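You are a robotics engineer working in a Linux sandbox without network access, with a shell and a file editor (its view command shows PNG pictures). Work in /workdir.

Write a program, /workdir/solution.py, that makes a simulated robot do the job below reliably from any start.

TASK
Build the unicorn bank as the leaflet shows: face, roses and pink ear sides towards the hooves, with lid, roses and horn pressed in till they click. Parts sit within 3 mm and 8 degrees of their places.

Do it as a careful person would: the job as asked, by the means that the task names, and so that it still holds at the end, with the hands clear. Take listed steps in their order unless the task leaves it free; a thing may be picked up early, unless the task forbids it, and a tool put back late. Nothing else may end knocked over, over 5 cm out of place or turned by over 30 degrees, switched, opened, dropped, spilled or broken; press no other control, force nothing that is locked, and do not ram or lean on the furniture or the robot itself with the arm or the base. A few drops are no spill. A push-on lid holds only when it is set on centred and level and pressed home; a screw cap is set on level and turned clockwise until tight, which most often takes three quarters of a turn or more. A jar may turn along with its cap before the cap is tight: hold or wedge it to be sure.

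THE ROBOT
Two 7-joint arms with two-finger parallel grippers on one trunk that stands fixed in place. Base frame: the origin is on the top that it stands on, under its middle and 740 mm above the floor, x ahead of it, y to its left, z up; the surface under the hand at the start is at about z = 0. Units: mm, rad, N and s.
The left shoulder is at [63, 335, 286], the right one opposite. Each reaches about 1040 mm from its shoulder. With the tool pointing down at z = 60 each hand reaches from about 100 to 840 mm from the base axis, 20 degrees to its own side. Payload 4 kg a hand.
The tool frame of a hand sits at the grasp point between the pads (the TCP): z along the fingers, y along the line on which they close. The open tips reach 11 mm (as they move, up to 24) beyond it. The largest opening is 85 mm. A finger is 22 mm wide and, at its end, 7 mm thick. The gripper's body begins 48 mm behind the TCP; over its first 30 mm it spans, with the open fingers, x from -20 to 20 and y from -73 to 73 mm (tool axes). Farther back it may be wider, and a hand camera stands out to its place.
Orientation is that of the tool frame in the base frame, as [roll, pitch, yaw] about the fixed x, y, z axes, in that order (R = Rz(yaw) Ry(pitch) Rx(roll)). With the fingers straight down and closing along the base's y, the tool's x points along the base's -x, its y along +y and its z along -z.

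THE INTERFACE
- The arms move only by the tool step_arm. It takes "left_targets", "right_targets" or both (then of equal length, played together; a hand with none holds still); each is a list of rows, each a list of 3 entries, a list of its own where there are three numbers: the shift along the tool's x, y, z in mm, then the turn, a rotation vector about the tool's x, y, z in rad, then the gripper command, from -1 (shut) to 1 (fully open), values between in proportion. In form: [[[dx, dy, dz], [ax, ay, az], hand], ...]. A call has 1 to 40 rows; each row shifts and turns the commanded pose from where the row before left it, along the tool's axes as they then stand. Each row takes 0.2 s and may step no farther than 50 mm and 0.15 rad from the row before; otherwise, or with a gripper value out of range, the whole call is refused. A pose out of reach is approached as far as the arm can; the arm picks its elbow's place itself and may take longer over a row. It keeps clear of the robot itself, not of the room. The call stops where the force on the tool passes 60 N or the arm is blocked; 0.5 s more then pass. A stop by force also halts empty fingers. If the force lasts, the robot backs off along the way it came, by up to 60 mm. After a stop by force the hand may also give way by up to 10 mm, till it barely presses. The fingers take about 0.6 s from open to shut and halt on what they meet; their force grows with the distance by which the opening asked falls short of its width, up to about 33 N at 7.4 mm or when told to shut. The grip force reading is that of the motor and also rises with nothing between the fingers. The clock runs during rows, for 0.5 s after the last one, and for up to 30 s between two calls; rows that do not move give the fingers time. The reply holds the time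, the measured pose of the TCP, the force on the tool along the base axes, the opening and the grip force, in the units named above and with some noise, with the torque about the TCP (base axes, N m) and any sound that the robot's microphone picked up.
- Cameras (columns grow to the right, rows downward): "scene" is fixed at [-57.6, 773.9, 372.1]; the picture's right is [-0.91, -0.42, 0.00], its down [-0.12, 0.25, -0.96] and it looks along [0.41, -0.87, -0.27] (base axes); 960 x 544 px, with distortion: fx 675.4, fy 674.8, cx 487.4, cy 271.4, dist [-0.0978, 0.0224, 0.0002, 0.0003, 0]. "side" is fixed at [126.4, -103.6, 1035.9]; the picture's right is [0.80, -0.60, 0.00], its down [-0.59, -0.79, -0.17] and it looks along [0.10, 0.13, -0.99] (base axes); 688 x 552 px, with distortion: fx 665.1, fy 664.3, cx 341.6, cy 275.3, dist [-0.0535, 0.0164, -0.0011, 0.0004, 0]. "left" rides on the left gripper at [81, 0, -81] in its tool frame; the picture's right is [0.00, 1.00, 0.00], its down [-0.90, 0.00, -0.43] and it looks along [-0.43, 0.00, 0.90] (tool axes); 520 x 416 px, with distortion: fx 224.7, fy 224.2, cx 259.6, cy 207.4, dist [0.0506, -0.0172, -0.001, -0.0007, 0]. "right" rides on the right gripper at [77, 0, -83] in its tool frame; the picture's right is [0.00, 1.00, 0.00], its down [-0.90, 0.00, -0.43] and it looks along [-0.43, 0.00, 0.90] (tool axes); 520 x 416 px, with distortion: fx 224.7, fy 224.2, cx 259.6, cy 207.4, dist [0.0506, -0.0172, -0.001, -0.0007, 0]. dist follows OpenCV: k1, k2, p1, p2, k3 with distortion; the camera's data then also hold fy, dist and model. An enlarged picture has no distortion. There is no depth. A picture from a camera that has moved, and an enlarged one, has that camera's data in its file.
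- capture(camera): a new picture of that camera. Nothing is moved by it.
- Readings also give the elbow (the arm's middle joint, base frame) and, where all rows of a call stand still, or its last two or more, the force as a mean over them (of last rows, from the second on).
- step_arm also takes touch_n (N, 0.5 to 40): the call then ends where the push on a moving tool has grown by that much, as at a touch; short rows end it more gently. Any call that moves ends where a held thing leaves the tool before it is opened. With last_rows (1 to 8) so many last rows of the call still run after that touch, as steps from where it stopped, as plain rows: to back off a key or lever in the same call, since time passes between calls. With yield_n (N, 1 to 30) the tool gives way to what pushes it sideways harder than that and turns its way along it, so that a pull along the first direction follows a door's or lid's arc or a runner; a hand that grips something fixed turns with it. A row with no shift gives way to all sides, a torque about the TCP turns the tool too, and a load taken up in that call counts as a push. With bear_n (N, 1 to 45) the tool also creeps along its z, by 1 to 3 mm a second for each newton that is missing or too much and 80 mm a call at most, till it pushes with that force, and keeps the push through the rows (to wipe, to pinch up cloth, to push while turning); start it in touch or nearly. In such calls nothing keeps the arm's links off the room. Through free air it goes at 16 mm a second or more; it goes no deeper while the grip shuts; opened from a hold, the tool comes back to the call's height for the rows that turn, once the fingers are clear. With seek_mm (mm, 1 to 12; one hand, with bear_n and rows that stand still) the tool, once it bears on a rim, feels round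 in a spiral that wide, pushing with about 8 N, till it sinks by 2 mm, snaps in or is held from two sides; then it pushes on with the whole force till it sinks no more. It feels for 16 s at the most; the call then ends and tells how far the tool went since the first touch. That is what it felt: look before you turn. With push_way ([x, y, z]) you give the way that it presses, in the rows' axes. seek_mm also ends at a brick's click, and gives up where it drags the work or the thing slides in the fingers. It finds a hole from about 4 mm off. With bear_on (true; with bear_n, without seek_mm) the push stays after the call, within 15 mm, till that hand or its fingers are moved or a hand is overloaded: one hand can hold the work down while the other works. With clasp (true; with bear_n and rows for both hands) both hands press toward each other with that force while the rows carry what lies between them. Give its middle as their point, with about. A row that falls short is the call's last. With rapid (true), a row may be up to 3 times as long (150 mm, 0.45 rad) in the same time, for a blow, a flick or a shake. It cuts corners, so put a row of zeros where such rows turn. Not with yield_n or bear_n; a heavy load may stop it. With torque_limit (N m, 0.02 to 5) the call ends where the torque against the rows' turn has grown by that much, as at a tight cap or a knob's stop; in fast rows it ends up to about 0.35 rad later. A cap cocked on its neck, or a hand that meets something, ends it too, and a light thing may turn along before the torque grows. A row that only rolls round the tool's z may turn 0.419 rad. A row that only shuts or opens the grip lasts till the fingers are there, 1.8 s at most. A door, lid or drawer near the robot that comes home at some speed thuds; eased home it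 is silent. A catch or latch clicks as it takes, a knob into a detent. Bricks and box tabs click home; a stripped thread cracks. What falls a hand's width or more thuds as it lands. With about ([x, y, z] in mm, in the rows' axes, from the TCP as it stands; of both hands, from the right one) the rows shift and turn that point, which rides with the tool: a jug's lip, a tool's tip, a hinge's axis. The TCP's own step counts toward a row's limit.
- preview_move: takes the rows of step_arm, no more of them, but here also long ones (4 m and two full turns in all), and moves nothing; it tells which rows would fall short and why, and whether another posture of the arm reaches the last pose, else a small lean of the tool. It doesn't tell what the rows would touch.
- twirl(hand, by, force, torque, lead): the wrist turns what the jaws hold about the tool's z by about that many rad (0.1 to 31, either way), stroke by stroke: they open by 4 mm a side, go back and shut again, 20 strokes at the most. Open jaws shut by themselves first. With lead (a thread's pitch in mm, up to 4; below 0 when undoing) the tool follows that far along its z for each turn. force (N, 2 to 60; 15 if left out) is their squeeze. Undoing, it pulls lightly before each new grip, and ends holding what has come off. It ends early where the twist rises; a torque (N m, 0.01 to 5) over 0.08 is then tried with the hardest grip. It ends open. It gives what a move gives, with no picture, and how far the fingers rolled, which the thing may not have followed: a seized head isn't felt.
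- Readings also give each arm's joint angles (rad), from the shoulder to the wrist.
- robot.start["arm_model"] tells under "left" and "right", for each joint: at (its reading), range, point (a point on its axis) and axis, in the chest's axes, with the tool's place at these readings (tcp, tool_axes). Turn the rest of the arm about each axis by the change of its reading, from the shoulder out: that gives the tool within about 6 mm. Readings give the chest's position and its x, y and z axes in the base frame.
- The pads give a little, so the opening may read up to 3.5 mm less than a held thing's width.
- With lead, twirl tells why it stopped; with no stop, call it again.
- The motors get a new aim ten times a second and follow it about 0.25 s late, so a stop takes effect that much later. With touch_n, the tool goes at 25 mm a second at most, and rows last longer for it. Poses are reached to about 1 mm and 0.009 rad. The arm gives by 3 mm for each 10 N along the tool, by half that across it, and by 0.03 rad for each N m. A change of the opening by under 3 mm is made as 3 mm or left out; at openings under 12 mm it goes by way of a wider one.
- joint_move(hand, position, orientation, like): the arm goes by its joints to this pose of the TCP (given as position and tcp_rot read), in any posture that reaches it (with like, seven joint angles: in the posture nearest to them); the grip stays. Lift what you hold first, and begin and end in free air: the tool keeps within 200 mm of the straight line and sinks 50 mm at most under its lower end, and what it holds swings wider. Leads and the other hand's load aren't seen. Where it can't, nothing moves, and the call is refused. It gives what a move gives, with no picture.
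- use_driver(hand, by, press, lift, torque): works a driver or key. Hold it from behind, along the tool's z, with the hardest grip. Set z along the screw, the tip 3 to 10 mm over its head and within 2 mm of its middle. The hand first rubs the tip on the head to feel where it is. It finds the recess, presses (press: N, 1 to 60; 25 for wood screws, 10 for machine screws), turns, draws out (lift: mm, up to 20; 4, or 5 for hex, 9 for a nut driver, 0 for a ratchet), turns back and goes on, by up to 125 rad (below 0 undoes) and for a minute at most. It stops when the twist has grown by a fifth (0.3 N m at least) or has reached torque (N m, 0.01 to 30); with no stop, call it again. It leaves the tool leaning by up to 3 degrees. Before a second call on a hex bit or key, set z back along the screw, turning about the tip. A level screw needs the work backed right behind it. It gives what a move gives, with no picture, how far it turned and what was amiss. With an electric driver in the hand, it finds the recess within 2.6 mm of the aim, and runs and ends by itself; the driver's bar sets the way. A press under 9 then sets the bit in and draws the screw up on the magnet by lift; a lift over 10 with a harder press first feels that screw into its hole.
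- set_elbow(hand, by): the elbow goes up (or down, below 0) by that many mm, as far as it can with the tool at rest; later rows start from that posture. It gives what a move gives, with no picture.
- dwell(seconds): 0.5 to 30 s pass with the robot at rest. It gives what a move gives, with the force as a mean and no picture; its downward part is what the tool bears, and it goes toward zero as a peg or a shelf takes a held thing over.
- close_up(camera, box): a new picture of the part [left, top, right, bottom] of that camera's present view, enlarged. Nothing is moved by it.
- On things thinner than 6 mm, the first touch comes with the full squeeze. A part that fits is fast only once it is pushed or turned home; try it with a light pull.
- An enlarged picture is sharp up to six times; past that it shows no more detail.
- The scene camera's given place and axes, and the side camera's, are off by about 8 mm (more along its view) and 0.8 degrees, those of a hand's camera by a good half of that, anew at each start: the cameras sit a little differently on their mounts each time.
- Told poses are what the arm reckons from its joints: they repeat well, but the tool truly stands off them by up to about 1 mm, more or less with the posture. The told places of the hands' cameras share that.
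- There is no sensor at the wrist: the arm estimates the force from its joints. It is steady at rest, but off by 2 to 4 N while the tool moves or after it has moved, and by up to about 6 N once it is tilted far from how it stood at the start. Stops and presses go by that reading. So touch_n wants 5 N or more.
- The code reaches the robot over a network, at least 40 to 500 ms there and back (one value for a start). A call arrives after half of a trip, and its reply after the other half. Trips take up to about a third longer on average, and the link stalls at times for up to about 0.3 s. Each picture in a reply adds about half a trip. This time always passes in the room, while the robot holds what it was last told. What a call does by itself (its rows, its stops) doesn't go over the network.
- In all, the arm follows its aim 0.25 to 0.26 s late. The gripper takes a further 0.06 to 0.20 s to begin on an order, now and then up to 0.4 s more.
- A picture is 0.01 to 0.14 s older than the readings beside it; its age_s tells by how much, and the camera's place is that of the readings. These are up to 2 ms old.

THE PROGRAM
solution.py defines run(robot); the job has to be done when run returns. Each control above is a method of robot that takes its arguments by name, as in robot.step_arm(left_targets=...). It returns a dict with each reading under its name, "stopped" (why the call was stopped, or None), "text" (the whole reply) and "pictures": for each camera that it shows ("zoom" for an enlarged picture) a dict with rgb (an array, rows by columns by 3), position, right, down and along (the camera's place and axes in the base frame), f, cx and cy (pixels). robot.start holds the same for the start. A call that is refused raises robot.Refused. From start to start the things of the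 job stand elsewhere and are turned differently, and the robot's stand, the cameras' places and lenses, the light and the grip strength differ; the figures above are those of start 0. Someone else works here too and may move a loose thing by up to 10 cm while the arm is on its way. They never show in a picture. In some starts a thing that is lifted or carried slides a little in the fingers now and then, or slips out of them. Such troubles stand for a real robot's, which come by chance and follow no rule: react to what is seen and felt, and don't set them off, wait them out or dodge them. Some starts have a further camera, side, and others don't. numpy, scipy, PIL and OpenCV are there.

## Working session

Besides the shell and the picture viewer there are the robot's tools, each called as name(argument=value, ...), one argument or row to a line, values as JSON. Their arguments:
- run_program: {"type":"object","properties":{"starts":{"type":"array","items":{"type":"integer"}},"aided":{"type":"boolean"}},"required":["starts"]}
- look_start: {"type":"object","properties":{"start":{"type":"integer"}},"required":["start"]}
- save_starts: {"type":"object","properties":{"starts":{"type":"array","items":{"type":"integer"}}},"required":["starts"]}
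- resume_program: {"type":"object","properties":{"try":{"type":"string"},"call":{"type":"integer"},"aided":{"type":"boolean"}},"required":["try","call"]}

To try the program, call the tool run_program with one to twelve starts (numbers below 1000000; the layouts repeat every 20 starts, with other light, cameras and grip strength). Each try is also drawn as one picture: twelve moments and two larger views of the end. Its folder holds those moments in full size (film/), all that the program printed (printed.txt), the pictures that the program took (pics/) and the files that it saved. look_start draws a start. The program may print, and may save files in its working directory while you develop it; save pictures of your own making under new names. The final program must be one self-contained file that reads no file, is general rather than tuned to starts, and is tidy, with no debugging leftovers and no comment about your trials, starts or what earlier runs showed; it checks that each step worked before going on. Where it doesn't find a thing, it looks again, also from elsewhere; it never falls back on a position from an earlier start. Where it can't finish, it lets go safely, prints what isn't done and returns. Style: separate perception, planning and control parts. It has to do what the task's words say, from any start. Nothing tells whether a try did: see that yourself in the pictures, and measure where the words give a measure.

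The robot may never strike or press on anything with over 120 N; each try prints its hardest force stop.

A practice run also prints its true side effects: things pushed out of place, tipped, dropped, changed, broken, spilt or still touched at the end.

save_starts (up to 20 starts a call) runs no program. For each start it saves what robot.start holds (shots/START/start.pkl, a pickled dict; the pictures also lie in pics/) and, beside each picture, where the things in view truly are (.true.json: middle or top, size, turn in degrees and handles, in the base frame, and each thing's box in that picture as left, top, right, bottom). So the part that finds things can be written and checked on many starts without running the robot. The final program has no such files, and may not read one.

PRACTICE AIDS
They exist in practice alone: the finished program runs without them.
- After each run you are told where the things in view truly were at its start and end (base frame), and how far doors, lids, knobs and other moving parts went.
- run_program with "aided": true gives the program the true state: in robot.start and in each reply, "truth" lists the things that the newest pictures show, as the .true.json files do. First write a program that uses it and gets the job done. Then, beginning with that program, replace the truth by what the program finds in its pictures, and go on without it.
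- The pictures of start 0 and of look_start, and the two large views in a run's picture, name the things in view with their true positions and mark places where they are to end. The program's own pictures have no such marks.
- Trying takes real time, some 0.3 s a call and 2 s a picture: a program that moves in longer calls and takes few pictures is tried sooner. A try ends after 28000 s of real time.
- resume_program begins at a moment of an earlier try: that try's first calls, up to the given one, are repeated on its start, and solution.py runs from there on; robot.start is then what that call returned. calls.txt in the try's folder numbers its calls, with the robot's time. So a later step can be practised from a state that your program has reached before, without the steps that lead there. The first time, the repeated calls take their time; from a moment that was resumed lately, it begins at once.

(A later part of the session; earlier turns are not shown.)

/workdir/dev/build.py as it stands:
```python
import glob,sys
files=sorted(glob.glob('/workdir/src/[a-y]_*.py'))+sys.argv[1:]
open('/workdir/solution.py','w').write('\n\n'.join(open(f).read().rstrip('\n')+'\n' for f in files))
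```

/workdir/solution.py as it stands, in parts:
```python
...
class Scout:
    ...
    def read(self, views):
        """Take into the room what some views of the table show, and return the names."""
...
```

```bash
cd /workdir; python3 dev/build.py dev/h1.py; python3 -c "import ast;ast.parse(open('solution.py').read())"; awk 'length>100{print FILENAME":"FNR": "length}' src/*.py; du -sh runs; df -h /workdir | tail -1
```

```text
3.8G	runs
/dev/vda        252G  5.5G   76G   7% /
```

run_program(
  starts=[100,101,102,104,105,106,109,110,111,115,118,119],
  aided=true,
)

```text
start 100: the program ran to its end; ended at 955 s after 429 calls; force stops 0; side effects: none; picture: runs/048_start100/film.png
truly, at the start (base frame, mm): bank cup middle [323.0, 1.0, 45.0], turned -65.0 degrees; face sleeve middle [390.0, 177.0, 52.0], turned -155.0 degrees; foam ear middle [340.0, -155.0, 35.0], turned -92.0 degrees; foam ear middle [339.0, -210.0, 35.0], turned -92.0 degrees; maned bank lid middle [257.0, 262.0, 28.0], turned -174.0 degrees; peg rose middle [450.0, -313.0, 10.0], turned -97.0 degrees; peg rose middle [414.0, -256.0, 10.0], turned -103.0 degrees; peg rose middle [172.0, -145.0, 10.0], turned -14.0 degrees; peg horn middle [334.0, -111.0, 17.0], turned 177.0 degrees; bank second parts board middle [299.0, -209.0, 11.0], turned -92.0 degrees; leaflet middle [607.0, 15.0, 133.0], turned -90.0 degrees; bank first parts board middle [347.0, 211.0, 5.0], turned -99.0 degrees
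truly, at the end (base frame, mm): bank cup middle [324.0, 3.0, 45.0], turned -63.0 degrees; face sleeve middle [332.0, 8.0, 47.0], turned -63.0 degrees; foam ear middle [326.0, 37.0, 108.0], turned -62.0 degrees; foam ear middle [353.0, -14.0, 108.0], turned -62.0 degrees; maned bank lid middle [332.0, 7.0, 99.0], turned -62.0 degrees; peg rose middle [300.0, 19.0, 96.0], turned 71.0 degrees; peg rose middle [302.0, -9.0, 96.0], turned -137.0 degrees; peg rose middle [324.0, -26.0, 96.0], turned 82.0 degrees; peg horn middle [328.0, 5.0, 117.0], turned -176.0 degrees
The unicorn bank is built.

start 101: the program ran to its end; ended at 1043 s after 480 calls; force stops 0; side effects: none; picture: runs/048_start101/film.png
truly, at the start (base frame, mm): bank cup middle [320.0, -22.0, 45.0], turned -87.0 degrees; face sleeve middle [432.0, 310.0, 47.0], turned 62.0 degrees; foam ear middle [365.0, -200.0, 35.0], turned -90.0 degrees; foam ear middle [365.0, -255.0, 35.0], turned -90.0 degrees; maned bank lid middle [216.0, 209.0, 27.0], turned 157.0 degrees; peg rose middle [181.0, -289.0, 10.0], turned -20.0 degrees; peg rose middle [247.0, -298.0, 19.0], turned 14.0 degrees; peg rose middle [270.0, -136.0, 10.0], turned 6.0 degrees; peg horn middle [217.0, -248.0, 14.0], turned 178.0 degrees; leaflet middle [580.0, -84.0, 133.0], turned -100.0 degrees; bank second parts board middle [325.0, -255.0, 11.0], turned -90.0 degrees; bank first parts board middle [326.0, 194.0, 5.0], turned -86.0 degrees
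truly, at the end (base frame, mm): bank cup middle [320.0, -21.0, 45.0], turned -87.0 degrees; face sleeve middle [328.0, -21.0, 47.0], turned -87.0 degrees; foam ear middle [335.0, 8.0, 108.0], turned -88.0 degrees; foam ear middle [338.0, -50.0, 108.0], turned -87.0 degrees; maned bank lid middle [328.0, -21.0, 99.0], turned -88.0 degrees; peg rose middle [304.0, 4.0, 96.0], turned 147.0 degrees; peg rose middle [294.0, -22.0, 96.0], turned 170.0 degrees; peg rose middle [307.0, -47.0, 96.0], turned -126.0 degrees; peg horn middle [324.0, -21.0, 117.0], turned 168.0 degrees; bank second parts board middle [325.0, -255.0, 11.0], turned -90.0 degrees
The unicorn bank is built.

start 102: the program ran to its end; ended at 1314 s after 540 calls; force stops 0; side effects: none; picture: runs/048_start102/film.png
truly, at the start (base frame, mm): bank cup middle [275.0, 100.0, 45.0], turned -90.0 degrees; face sleeve middle [339.0, 427.0, 50.0], turned -177.0 degrees; foam ear middle [315.0, -50.0, 35.0], turned -90.0 degrees; foam ear middle [315.0, -105.0, 35.0], turned -90.0 degrees; maned bank lid middle [176.0, 253.0, 26.0], turned 105.0 degrees; peg rose middle [364.0, -194.0, 19.0], turned -74.0 degrees; peg rose middle [139.0, -20.0, 10.0], turned -142.0 degrees; peg rose middle [356.0, -243.0, 10.0], turned 10.0 degrees; peg horn middle [342.0, 10.0, 12.0], turned 50.0 degrees; leaflet middle [506.0, 79.0, 133.0], turned -88.0 degrees; bank second parts board middle [275.0, -105.0, 11.0], turned -90.0 degrees; bank first parts board middle [285.0, 328.0, 5.0], turned -88.0 degrees
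truly, at the end (base frame, mm): bank cup middle [275.0, 99.0, 45.0], turned -89.0 degrees; face sleeve middle [284.0, 98.0, 47.0], turned -90.0 degrees; foam ear middle [292.0, 128.0, 108.0], turned -90.0 degrees; foam ear middle [293.0, 70.0, 108.0], turned -90.0 degrees; maned bank lid middle [284.0, 99.0, 99.0], turned -90.0 degrees; peg rose middle [261.0, 124.0, 96.0], turned -32.0 degrees; peg rose middle [250.0, 99.0, 96.0], turned 132.0 degrees; peg rose middle [261.0, 73.0, 96.0], turned -152.0 degrees; peg horn middle [280.0, 99.0, 117.0], turned -180.0 degrees
The unicorn bank is built.

start 104: the program ran to its end; ended at 1369 s after 574 calls; force stops 0; side effects: none; picture: runs/048_start104/film.png
truly, at the start (base frame, mm): bank cup middle [290.0, 7.0, 45.0], turned -81.0 degrees; face sleeve middle [377.0, 382.0, 47.0], turned 118.0 degrees; foam ear middle [332.0, -163.0, 35.0], turned -93.0 degrees; foam ear middle [329.0, -218.0, 35.0], turned -93.0 degrees; maned bank lid middle [259.0, 157.0, 28.0], turned 71.0 degrees; peg rose middle [451.0, -172.0, 10.0], turned 94.0 degrees; peg rose middle [402.0, 138.0, 14.0], turned -1.0 degrees; peg rose middle [408.0, -135.0, 10.0], turned 169.0 degrees; peg horn middle [255.0, -329.0, 12.0], turned -45.0 degrees; leaflet middle [599.0, -34.0, 133.0], turned -96.0 degrees; bank second parts board middle [289.0, -216.0, 11.0], turned -93.0 degrees; bank first parts board middle [328.0, 240.0, 5.0], turned -67.0 degrees
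truly, at the end (base frame, mm): bank cup middle [289.0, 7.0, 45.0], turned -81.0 degrees; face sleeve middle [297.0, 8.0, 47.0], turned -80.0 degrees; foam ear middle [302.0, 38.0, 108.0], turned -80.0 degrees; foam ear middle [311.0, -19.0, 108.0], turned -80.0 degrees; maned bank lid middle [298.0, 8.0, 99.0], turned -80.0 degrees; peg rose middle [271.0, 30.0, 96.0], turned 20.0 degrees; peg rose middle [264.0, 3.0, 96.0], turned -72.0 degrees; peg rose middle [280.0, -21.0, 96.0], turned -154.0 degrees; peg horn middle [294.0, 8.0, 117.0], turned -154.0 degrees
The unicorn bank is built.

start 105: the program ran to its end; ended at 1297 s after 569 calls; force stops 0; side effects: none; picture: runs/048_start105/film.png
truly, at the start (base frame, mm): bank cup middle [263.0, -57.0, 45.0], turned -83.0 degrees; face sleeve middle [284.0, 222.0, 52.0], turned -93.0 degrees; foam ear middle [302.0, -203.0, 35.0], turned -95.0 degrees; foam ear middle [297.0, -257.0, 35.0], turned -95.0 degrees; maned bank lid middle [124.0, 122.0, 26.0], turned -134.0 degrees; peg rose middle [397.0, -288.0, 10.0], turned -173.0 degrees; peg rose middle [363.0, -107.0, 10.0], turned 162.0 degrees; peg rose middle [373.0, -223.0, 11.0], turned -92.0 degrees; peg horn middle [131.0, -96.0, 8.0], turned 78.0 degrees; leaflet middle [512.0, -29.0, 133.0], turned -89.0 degrees; bank second parts board middle [257.0, -254.0, 11.0], turned -95.0 degrees; bank first parts board middle [238.0, 182.0, 5.0], turned -93.0 degrees
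truly, at the end (base frame, mm): bank cup middle [263.0, -55.0, 45.0], turned -85.0 degrees; face sleeve middle [270.0, -54.0, 47.0], turned -85.0 degrees; foam ear middle [277.0, -24.0, 108.0], turned -84.0 degrees; foam ear middle [283.0, -82.0, 108.0], turned -85.0 degrees; maned bank lid middle [271.0, -54.0, 99.0], turned -85.0 degrees; peg rose middle [246.0, -31.0, 96.0], turned 114.0 degrees; peg rose middle [237.0, -57.0, 96.0], turned 58.0 degrees; peg rose middle [251.0, -81.0, 96.0], turned -149.0 degrees; peg horn middle [267.0, -54.0, 117.0], turned 118.0 degrees; bank second parts board middle [258.0, -254.0, 11.0], turned -95.0 degrees
The unicorn bank is built.

start 106: the program ran to its end; ended at 754 s after 377 calls; force stops 0; side effects: none; picture: runs/048_start106/film.png
truly, at the start (base frame, mm): bank cup middle [248.0, 20.0, 45.0], turned -93.0 degrees; face sleeve middle [350.0, 333.0, 48.0], turned 177.0 degrees; foam ear middle [275.0, -122.0, 35.0], turned -87.0 degrees; foam ear middle [278.0, -177.0, 35.0], turned -87.0 degrees; maned bank lid middle [206.0, 251.0, 28.0], turned 6.0 degrees; peg rose middle [220.0, 131.0, 19.0], turned -7.0 degrees; peg rose middle [144.0, -67.0, 10.0], turned 7.0 degrees; peg rose middle [142.0, -116.0, 19.0], turned -177.0 degrees; peg horn middle [404.0, -93.0, 8.0], turned -116.0 degrees; leaflet middle [542.0, -25.0, 133.0], turned -88.0 degrees; bank second parts board middle [238.0, -179.0, 11.0], turned -87.0 degrees; bank first parts board middle [287.0, 206.0, 5.0], turned -95.0 degrees
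truly, at the end (base frame, mm): bank cup middle [247.0, 17.0, 45.0], turned -93.0 degrees; face sleeve middle [256.0, 18.0, 47.0], turned -93.0 degrees; foam ear middle [266.0, 46.0, 108.0], turned -91.0 degrees; foam ear middle [263.0, -13.0, 108.0], turned -92.0 degrees; maned bank lid middle [256.0, 17.0, 99.0], turned -92.0 degrees; peg rose middle [234.0, 43.0, 96.0], turned -30.0 degrees; peg rose middle [222.0, 18.0, 96.0], turned -116.0 degrees; peg rose middle [232.0, -8.0, 96.0], turned -111.0 degrees; peg horn middle [252.0, 17.0, 117.0], turned 162.0 degrees
The unicorn bank is built.

start 109: the program ran to its end; ended at 1493 s after 650 calls; force stops 0; side effects: none; picture: runs/048_start109/film.png
truly, at the start (base frame, mm): bank cup middle [356.0, 21.0, 45.0], turned -91.0 degrees; face sleeve middle [444.0, 366.0, 48.0], turned -46.0 degrees; foam ear middle [338.0, -111.0, 35.0], turned -85.0 degrees; foam ear middle [343.0, -166.0, 35.0], turned -85.0 degrees; maned bank lid middle [372.0, 200.0, 28.0], turned -56.0 degrees; peg rose middle [460.0, -136.0, 10.0], turned -85.0 degrees; peg rose middle [187.0, -151.0, 10.0], turned 16.0 degrees; peg rose middle [197.0, -271.0, 10.0], turned -6.0 degrees; peg horn middle [155.0, -78.0, 8.0], turned -153.0 degrees; bank second parts board middle [303.0, -169.0, 11.0], turned -85.0 degrees; leaflet middle [614.0, 21.0, 133.0], turned -93.0 degrees; bank first parts board middle [322.0, 277.0, 5.0], turned -117.0 degrees
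truly, at the end (base frame, mm): bank cup middle [366.0, 18.0, 45.0], turned -87.0 degrees; face sleeve middle [374.0, 19.0, 47.0], turned -87.0 degrees; foam ear middle [381.0, 48.0, 108.0], turned -87.0 degrees; foam ear middle [384.0, -10.0, 108.0], turned -87.0 degrees; maned bank lid middle [374.0, 19.0, 99.0], turned -87.0 degrees; peg rose middle [350.0, 43.0, 96.0], turned 33.0 degrees; peg rose middle [340.0, 17.0, 96.0], turned -26.0 degrees; peg rose middle [353.0, -8.0, 96.0], turned -164.0 degrees; peg horn middle [370.0, 19.0, 117.0], turned 65.0 degrees
The unicorn bank is built.

start 110: the program ran to its end; ended at 937 s after 421 calls; force stops 0; side effects: none; picture: runs/048_start110/film.png
truly, at the start (base frame, mm): bank cup middle [259.0, 127.0, 45.0], turned -84.0 degrees; face sleeve middle [368.0, 338.0, 52.0], turned -174.0 degrees; foam ear middle [315.0, 0.0, 35.0], turned -90.0 degrees; foam ear middle [315.0, -55.0, 35.0], turned -90.0 degrees; maned bank lid middle [214.0, 355.0, 28.0], turned 136.0 degrees; peg rose middle [189.0, -87.0, 19.0], turned -59.0 degrees; peg rose middle [237.0, 237.0, 11.0], turned 178.0 degrees; peg rose middle [139.0, -102.0, 10.0], turned -115.0 degrees; peg horn middle [381.0, 63.0, 8.0], turned -35.0 degrees; leaflet middle [560.0, 146.0, 133.0], turned -94.0 degrees; bank second parts board middle [275.0, -55.0, 11.0], turned -90.0 degrees; bank first parts board middle [303.0, 341.0, 5.0], turned -96.0 degrees
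truly, at the end (base frame, mm): bank cup middle [258.0, 130.0, 45.0], turned -83.0 degrees; face sleeve middle [265.0, 131.0, 47.0], turned -83.0 degrees; foam ear middle [272.0, 161.0, 108.0], turned -85.0 degrees; foam ear middle [278.0, 103.0, 108.0], turned -84.0 degrees; maned bank lid middle [266.0, 131.0, 99.0], turned -84.0 degrees; peg rose middle [241.0, 154.0, 96.0], turned -38.0 degrees; peg rose middle [232.0, 128.0, 96.0], turned -131.0 degrees; peg rose middle [246.0, 103.0, 96.0], turned 170.0 degrees; peg horn middle [262.0, 131.0, 117.0], turned -159.0 degrees
The unicorn bank is built.

start 111: the program ran to its end; ended at 1058 s after 489 calls; force stops 0; side effects: none; picture: runs/048_start111/film.png
truly, at the start (base frame, mm): bank cup middle [342.0, 30.0, 45.0], turned -90.0 degrees; face sleeve middle [383.0, 372.0, 47.0], turned 84.0 degrees; foam ear middle [365.0, -100.0, 35.0], turned -90.0 degrees; foam ear middle [365.0, -155.0, 35.0], turned -90.0 degrees; maned bank lid middle [224.0, 214.0, 28.0], turned -92.0 degrees; peg rose middle [184.0, -217.0, 10.0], turned 127.0 degrees; peg rose middle [204.0, -160.0, 14.0], turned -106.0 degrees; peg rose middle [443.0, -164.0, 14.0], turned 88.0 degrees; peg horn middle [406.0, -249.0, 17.0], turned -115.0 degrees; bank second parts board middle [325.0, -155.0, 11.0], turned -90.0 degrees; leaflet middle [576.0, 36.0, 133.0], turned -98.0 degrees; bank first parts board middle [292.0, 250.0, 5.0], turned -82.0 degrees
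truly, at the end (base frame, mm): bank cup middle [341.0, 29.0, 45.0], turned -91.0 degrees; face sleeve middle [350.0, 29.0, 47.0], turned -90.0 degrees; foam ear middle [359.0, 57.0, 108.0], turned -91.0 degrees; foam ear middle [358.0, 0.0, 108.0], turned -90.0 degrees; maned bank lid middle [349.0, 29.0, 99.0], turned -91.0 degrees; peg rose middle [327.0, 55.0, 96.0], turned 20.0 degrees; peg rose middle [315.0, 29.0, 96.0], turned -108.0 degrees; peg rose middle [327.0, 4.0, 96.0], turned 6.0 degrees; peg horn middle [345.0, 29.0, 117.0], turned 180.0 degrees
The unicorn bank is built.

start 115: the program ran to its end; ended at 1215 s after 510 calls; force stops 0; side effects: none; picture: runs/048_start115/film.png
truly, at the start (base frame, mm): bank cup middle [319.0, 150.0, 45.0], turned -83.0 degrees; face sleeve middle [361.0, 522.0, 48.0], turned -171.0 degrees; foam ear middle [334.0, 16.0, 35.0], turned -85.0 degrees; foam ear middle [339.0, -39.0, 35.0], turned -85.0 degrees; maned bank lid middle [232.0, 383.0, 28.0], turned 159.0 degrees; peg rose middle [278.0, -186.0, 10.0], turned -22.0 degrees; peg rose middle [448.0, 2.0, 10.0], turned 34.0 degrees; peg rose middle [203.0, -67.0, 19.0], turned -178.0 degrees; peg horn middle [435.0, -138.0, 8.0], turned 124.0 degrees; bank first parts board middle [301.0, 391.0, 5.0], turned -81.0 degrees; bank second parts board middle [299.0, -43.0, 11.0], turned -85.0 degrees; leaflet middle [587.0, 124.0, 133.0], turned -88.0 degrees
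truly, at the end (base frame, mm): bank cup middle [321.0, 149.0, 45.0], turned -83.0 degrees; face sleeve middle [330.0, 150.0, 47.0], turned -84.0 degrees; foam ear middle [335.0, 180.0, 108.0], turned -83.0 degrees; foam ear middle [342.0, 122.0, 108.0], turned -82.0 degrees; maned bank lid middle [329.0, 150.0, 99.0], turned -83.0 degrees; peg rose middle [304.0, 172.0, 96.0], turned 158.0 degrees; peg rose middle [296.0, 146.0, 96.0], turned 162.0 degrees; peg rose middle [310.0, 122.0, 96.0], turned 30.0 degrees; peg horn middle [325.0, 149.0, 117.0], turned -145.0 degrees; bank first parts board middle [301.0, 391.0, 5.0], turned -81.0 degrees
The unicorn bank is built.

start 118: the program ran to its end; ended at 979 s after 424 calls; force stops 0; side effects: none; picture: runs/048_start118/film.png
truly, at the start (base frame, mm): bank cup middle [305.0, 34.0, 45.0], turned -75.0 degrees; face sleeve middle [384.0, 206.0, 50.0], turned 101.0 degrees; foam ear middle [314.0, -110.0, 35.0], turned -76.0 degrees; foam ear middle [328.0, -163.0, 35.0], turned -76.0 degrees; maned bank lid middle [251.0, 212.0, 28.0], turned -81.0 degrees; peg rose middle [437.0, -31.0, 10.0], turned -73.0 degrees; peg rose middle [181.0, -198.0, 10.0], turned -161.0 degrees; peg rose middle [457.0, -232.0, 10.0], turned 75.0 degrees; peg horn middle [221.0, -225.0, 17.0], turned -116.0 degrees; bank second parts board middle [289.0, -173.0, 11.0], turned -76.0 degrees; leaflet middle [596.0, 22.0, 133.0], turned -95.0 degrees; bank first parts board middle [287.0, 260.0, 5.0], turned -81.0 degrees
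truly, at the end (base frame, mm): bank cup middle [306.0, 33.0, 45.0], turned -74.0 degrees; face sleeve middle [314.0, 36.0, 47.0], turned -75.0 degrees; foam ear middle [314.0, 66.0, 108.0], turned -73.0 degrees; foam ear middle [331.0, 11.0, 108.0], turned -74.0 degrees; maned bank lid middle [314.0, 36.0, 99.0], turned -73.0 degrees; peg rose middle [285.0, 53.0, 96.0], turned 69.0 degrees; peg rose middle [282.0, 26.0, 96.0], turned -172.0 degrees; peg rose middle [300.0, 5.0, 96.0], turned -124.0 degrees; peg horn middle [310.0, 34.0, 117.0], turned -138.0 degrees
The unicorn bank is built.

start 119: the program ran to its end; ended at 999 s after 482 calls; force stops 0; side effects: none; picture: runs/048_start119/film.png
truly, at the start (base frame, mm): bank cup middle [330.0, 158.0, 45.0], turned -100.0 degrees; face sleeve middle [405.0, 463.0, 49.0], turned 154.0 degrees; foam ear middle [354.0, 7.0, 35.0], turned -90.0 degrees; foam ear middle [354.0, -48.0, 35.0], turned -90.0 degrees; maned bank lid middle [280.0, 334.0, 28.0], turned 11.0 degrees; peg rose middle [297.0, 81.0, 10.0], turned 99.0 degrees; peg rose middle [403.0, -130.0, 19.0], turned 87.0 degrees; peg rose middle [238.0, -140.0, 19.0], turned 91.0 degrees; peg horn middle [335.0, -210.0, 8.0], turned -7.0 degrees; leaflet middle [611.0, 179.0, 133.0], turned -88.0 degrees; bank first parts board middle [348.0, 353.0, 5.0], turned -80.0 degrees; bank second parts board middle [314.0, -48.0, 11.0], turned -90.0 degrees
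truly, at the end (base frame, mm): bank cup middle [346.0, 157.0, 45.0], turned -98.0 degrees; face sleeve middle [354.0, 156.0, 47.0], turned -98.0 degrees; foam ear middle [367.0, 184.0, 108.0], turned -99.0 degrees; foam ear middle [358.0, 126.0, 108.0], turned -99.0 degrees; maned bank lid middle [354.0, 156.0, 99.0], turned -98.0 degrees; peg rose middle [335.0, 185.0, 96.0], turned 112.0 degrees; peg rose middle [320.0, 161.0, 96.0], turned 97.0 degrees; peg rose middle [328.0, 134.0, 96.0], turned -137.0 degrees; peg horn middle [350.0, 157.0, 117.0], turned -113.0 degrees
The unicorn bank is built.
```

```bash
cd /workdir; for d in runs/048_start*; do echo "== $d"; grep "!!\| slide \|lay_down" $d/trace.txt | cut -c1-100 | grep -v "unicorn\|left to the" | head -24; done
```

```text
== runs/048_start100
  29 !! sleeve: the sleeve is not where it was seen
 160 !! pink rose: the pink rose does not show in the fingers
 160 lay_down right [755s]
 357 !! horn: the horn has not been seen
== runs/048_start101
 139 lay_down right [616s]
 196 !! blue rose: the blue rose has moved
 200 !! blue rose: the blue rose is not where it was seen
 229 lay_down right [1148s]
== runs/048_start102
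  28 !! sleeve: the pictures of the lid do not agree
  88 !! lid: no clear way for the left hand
  88 lay_down left [368s]
  88 !! lid: no clear way for the left hand
  88 lay_down left [381s]
  88 !! lid: no clear way for the left hand
  88 lay_down left [391s]
  92 !! lid: the left arm stopped on its way: stopped (left hand): the held thing left the tool; the
  92 !! lid: the lid has not been seen
 401 !! horn: no clear way for the left hand
 401 lay_down left [1797s]
 441 !! horn: the left arm stopped on its way: stopped (left hand): the held thing left the tool; th
 444 !! horn: the horn has not been seen
 473 lay_down left [2229s]
== runs/048_start104
  48 !! sleeve: no clear way for the left hand
  48 lay_down left [214s]
  71 !! sleeve: the left arm stopped on its way: stopped (left hand): the held thing left the tool; 
  71 !! sleeve: the sleeve has not been seen
 199 lay_down left [975s]
 264 lay_down right [1395s]
 369 !! left ear: it has left the fingers
 411 !! left ear: it has left the fingers
 446 !! left ear: the left ear has moved
 452 !! left ear: the left ear has moved
 458 !! left ear: the left ear has moved
== runs/048_start105
  30 !! sleeve: the sleeve is not where it was seen
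  60 !! sleeve: it has left the fingers
 196 lay_down right [894s]
 388 !! left ear: it does not go in
 390 lay_down right [1632s]
 486 lay_down right [2006s]
 510 !! horn: it has left the fingers
== runs/048_start106
== runs/048_start109
 141 !! pink rose: it has left the fingers
 261 lay_down right [1274s]
 325 !! left ear: the right arm stopped on its way: stopped (right hand): the held thing left the to
 327 !! left ear: the left ear has not been seen
 361 lay_down right [1572s]
 382 lay_down right [1635s]
 488 !! horn: no clear way for the left hand
 506 lay_down right [2196s]
 533 !! horn: the lid is not where it was seen
 552 !! horn: the lid is not where it was seen
 594 !! horn: not in its place: horn
== runs/048_start110
 366 lay_down left [1606s]
== runs/048_start111
  35 !! sleeve: the sleeve has moved
  37 !! sleeve: the sleeve is not where it was seen
 164 lay_down right [736s]
 282 lay_down right [1440s]
 309 lay_down right [1541s]
== runs/048_start115
 231 !! yellow rose: the right arm stopped on its way: stopped (right hand): the held thing left the
 233 !! yellow rose: the yellow rose has not been seen
 262 !! yellow rose: it has left the fingers
 292 lay_down left [1523s]
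 294 !! yellow rose: the left arm stopped on its way: stopped (left hand): the held thing left the t
 294 !! yellow rose: the yellow rose has not been seen
 332 !! yellow rose: the left arm stopped on its way: stopped (left hand): the held thing left the t
 334 !! yellow rose: the yellow rose has not been seen
== runs/048_start118
 143 lay_down right [612s]
 368 lay_down left [1710s]
== runs/048_start119
 257 !! yellow rose: it does not go in
 259 lay_down right [1211s]
 418 !! horn: the lid is not where it was seen
 434 !! horn: not in its place: horn
```

```bash
cd /workdir && wc -l src/*.py && cat dev/tr.sh && ls runs | tail -20
```

```text
   259 src/a_geometry.py
   271 src/b_vision.py
   620 src/c_finders.py
   274 src/d_arm.py
   145 src/e_routes.py
   428 src/f_grasps.py
   213 src/g_control.py
   685 src/h_job.py
  2895 total
#!/bin/bash
# tr.sh run from to
awk -v a=$2 -v b=$3 '$1+0>=a && $1+0<=b' runs/$1/trace.txt | grep -v "head pan" | sed -e 's/  */ /g' -e 's/\[ /[/g' -e 's/ \]/]/g' -e "s/stopped in row//; s/# step_arm/#/; s/; th'\]/]/" | cut -c1-${4:-150}
046_start94
046_start96
046_start97
046_start98
047_start81
047_start85
047_start89
047_start98
048_start100
048_start101
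048_start102
048_start104
048_start105
048_start106
048_start109
048_start110
048_start111
048_start115
048_start118
048_start119
```

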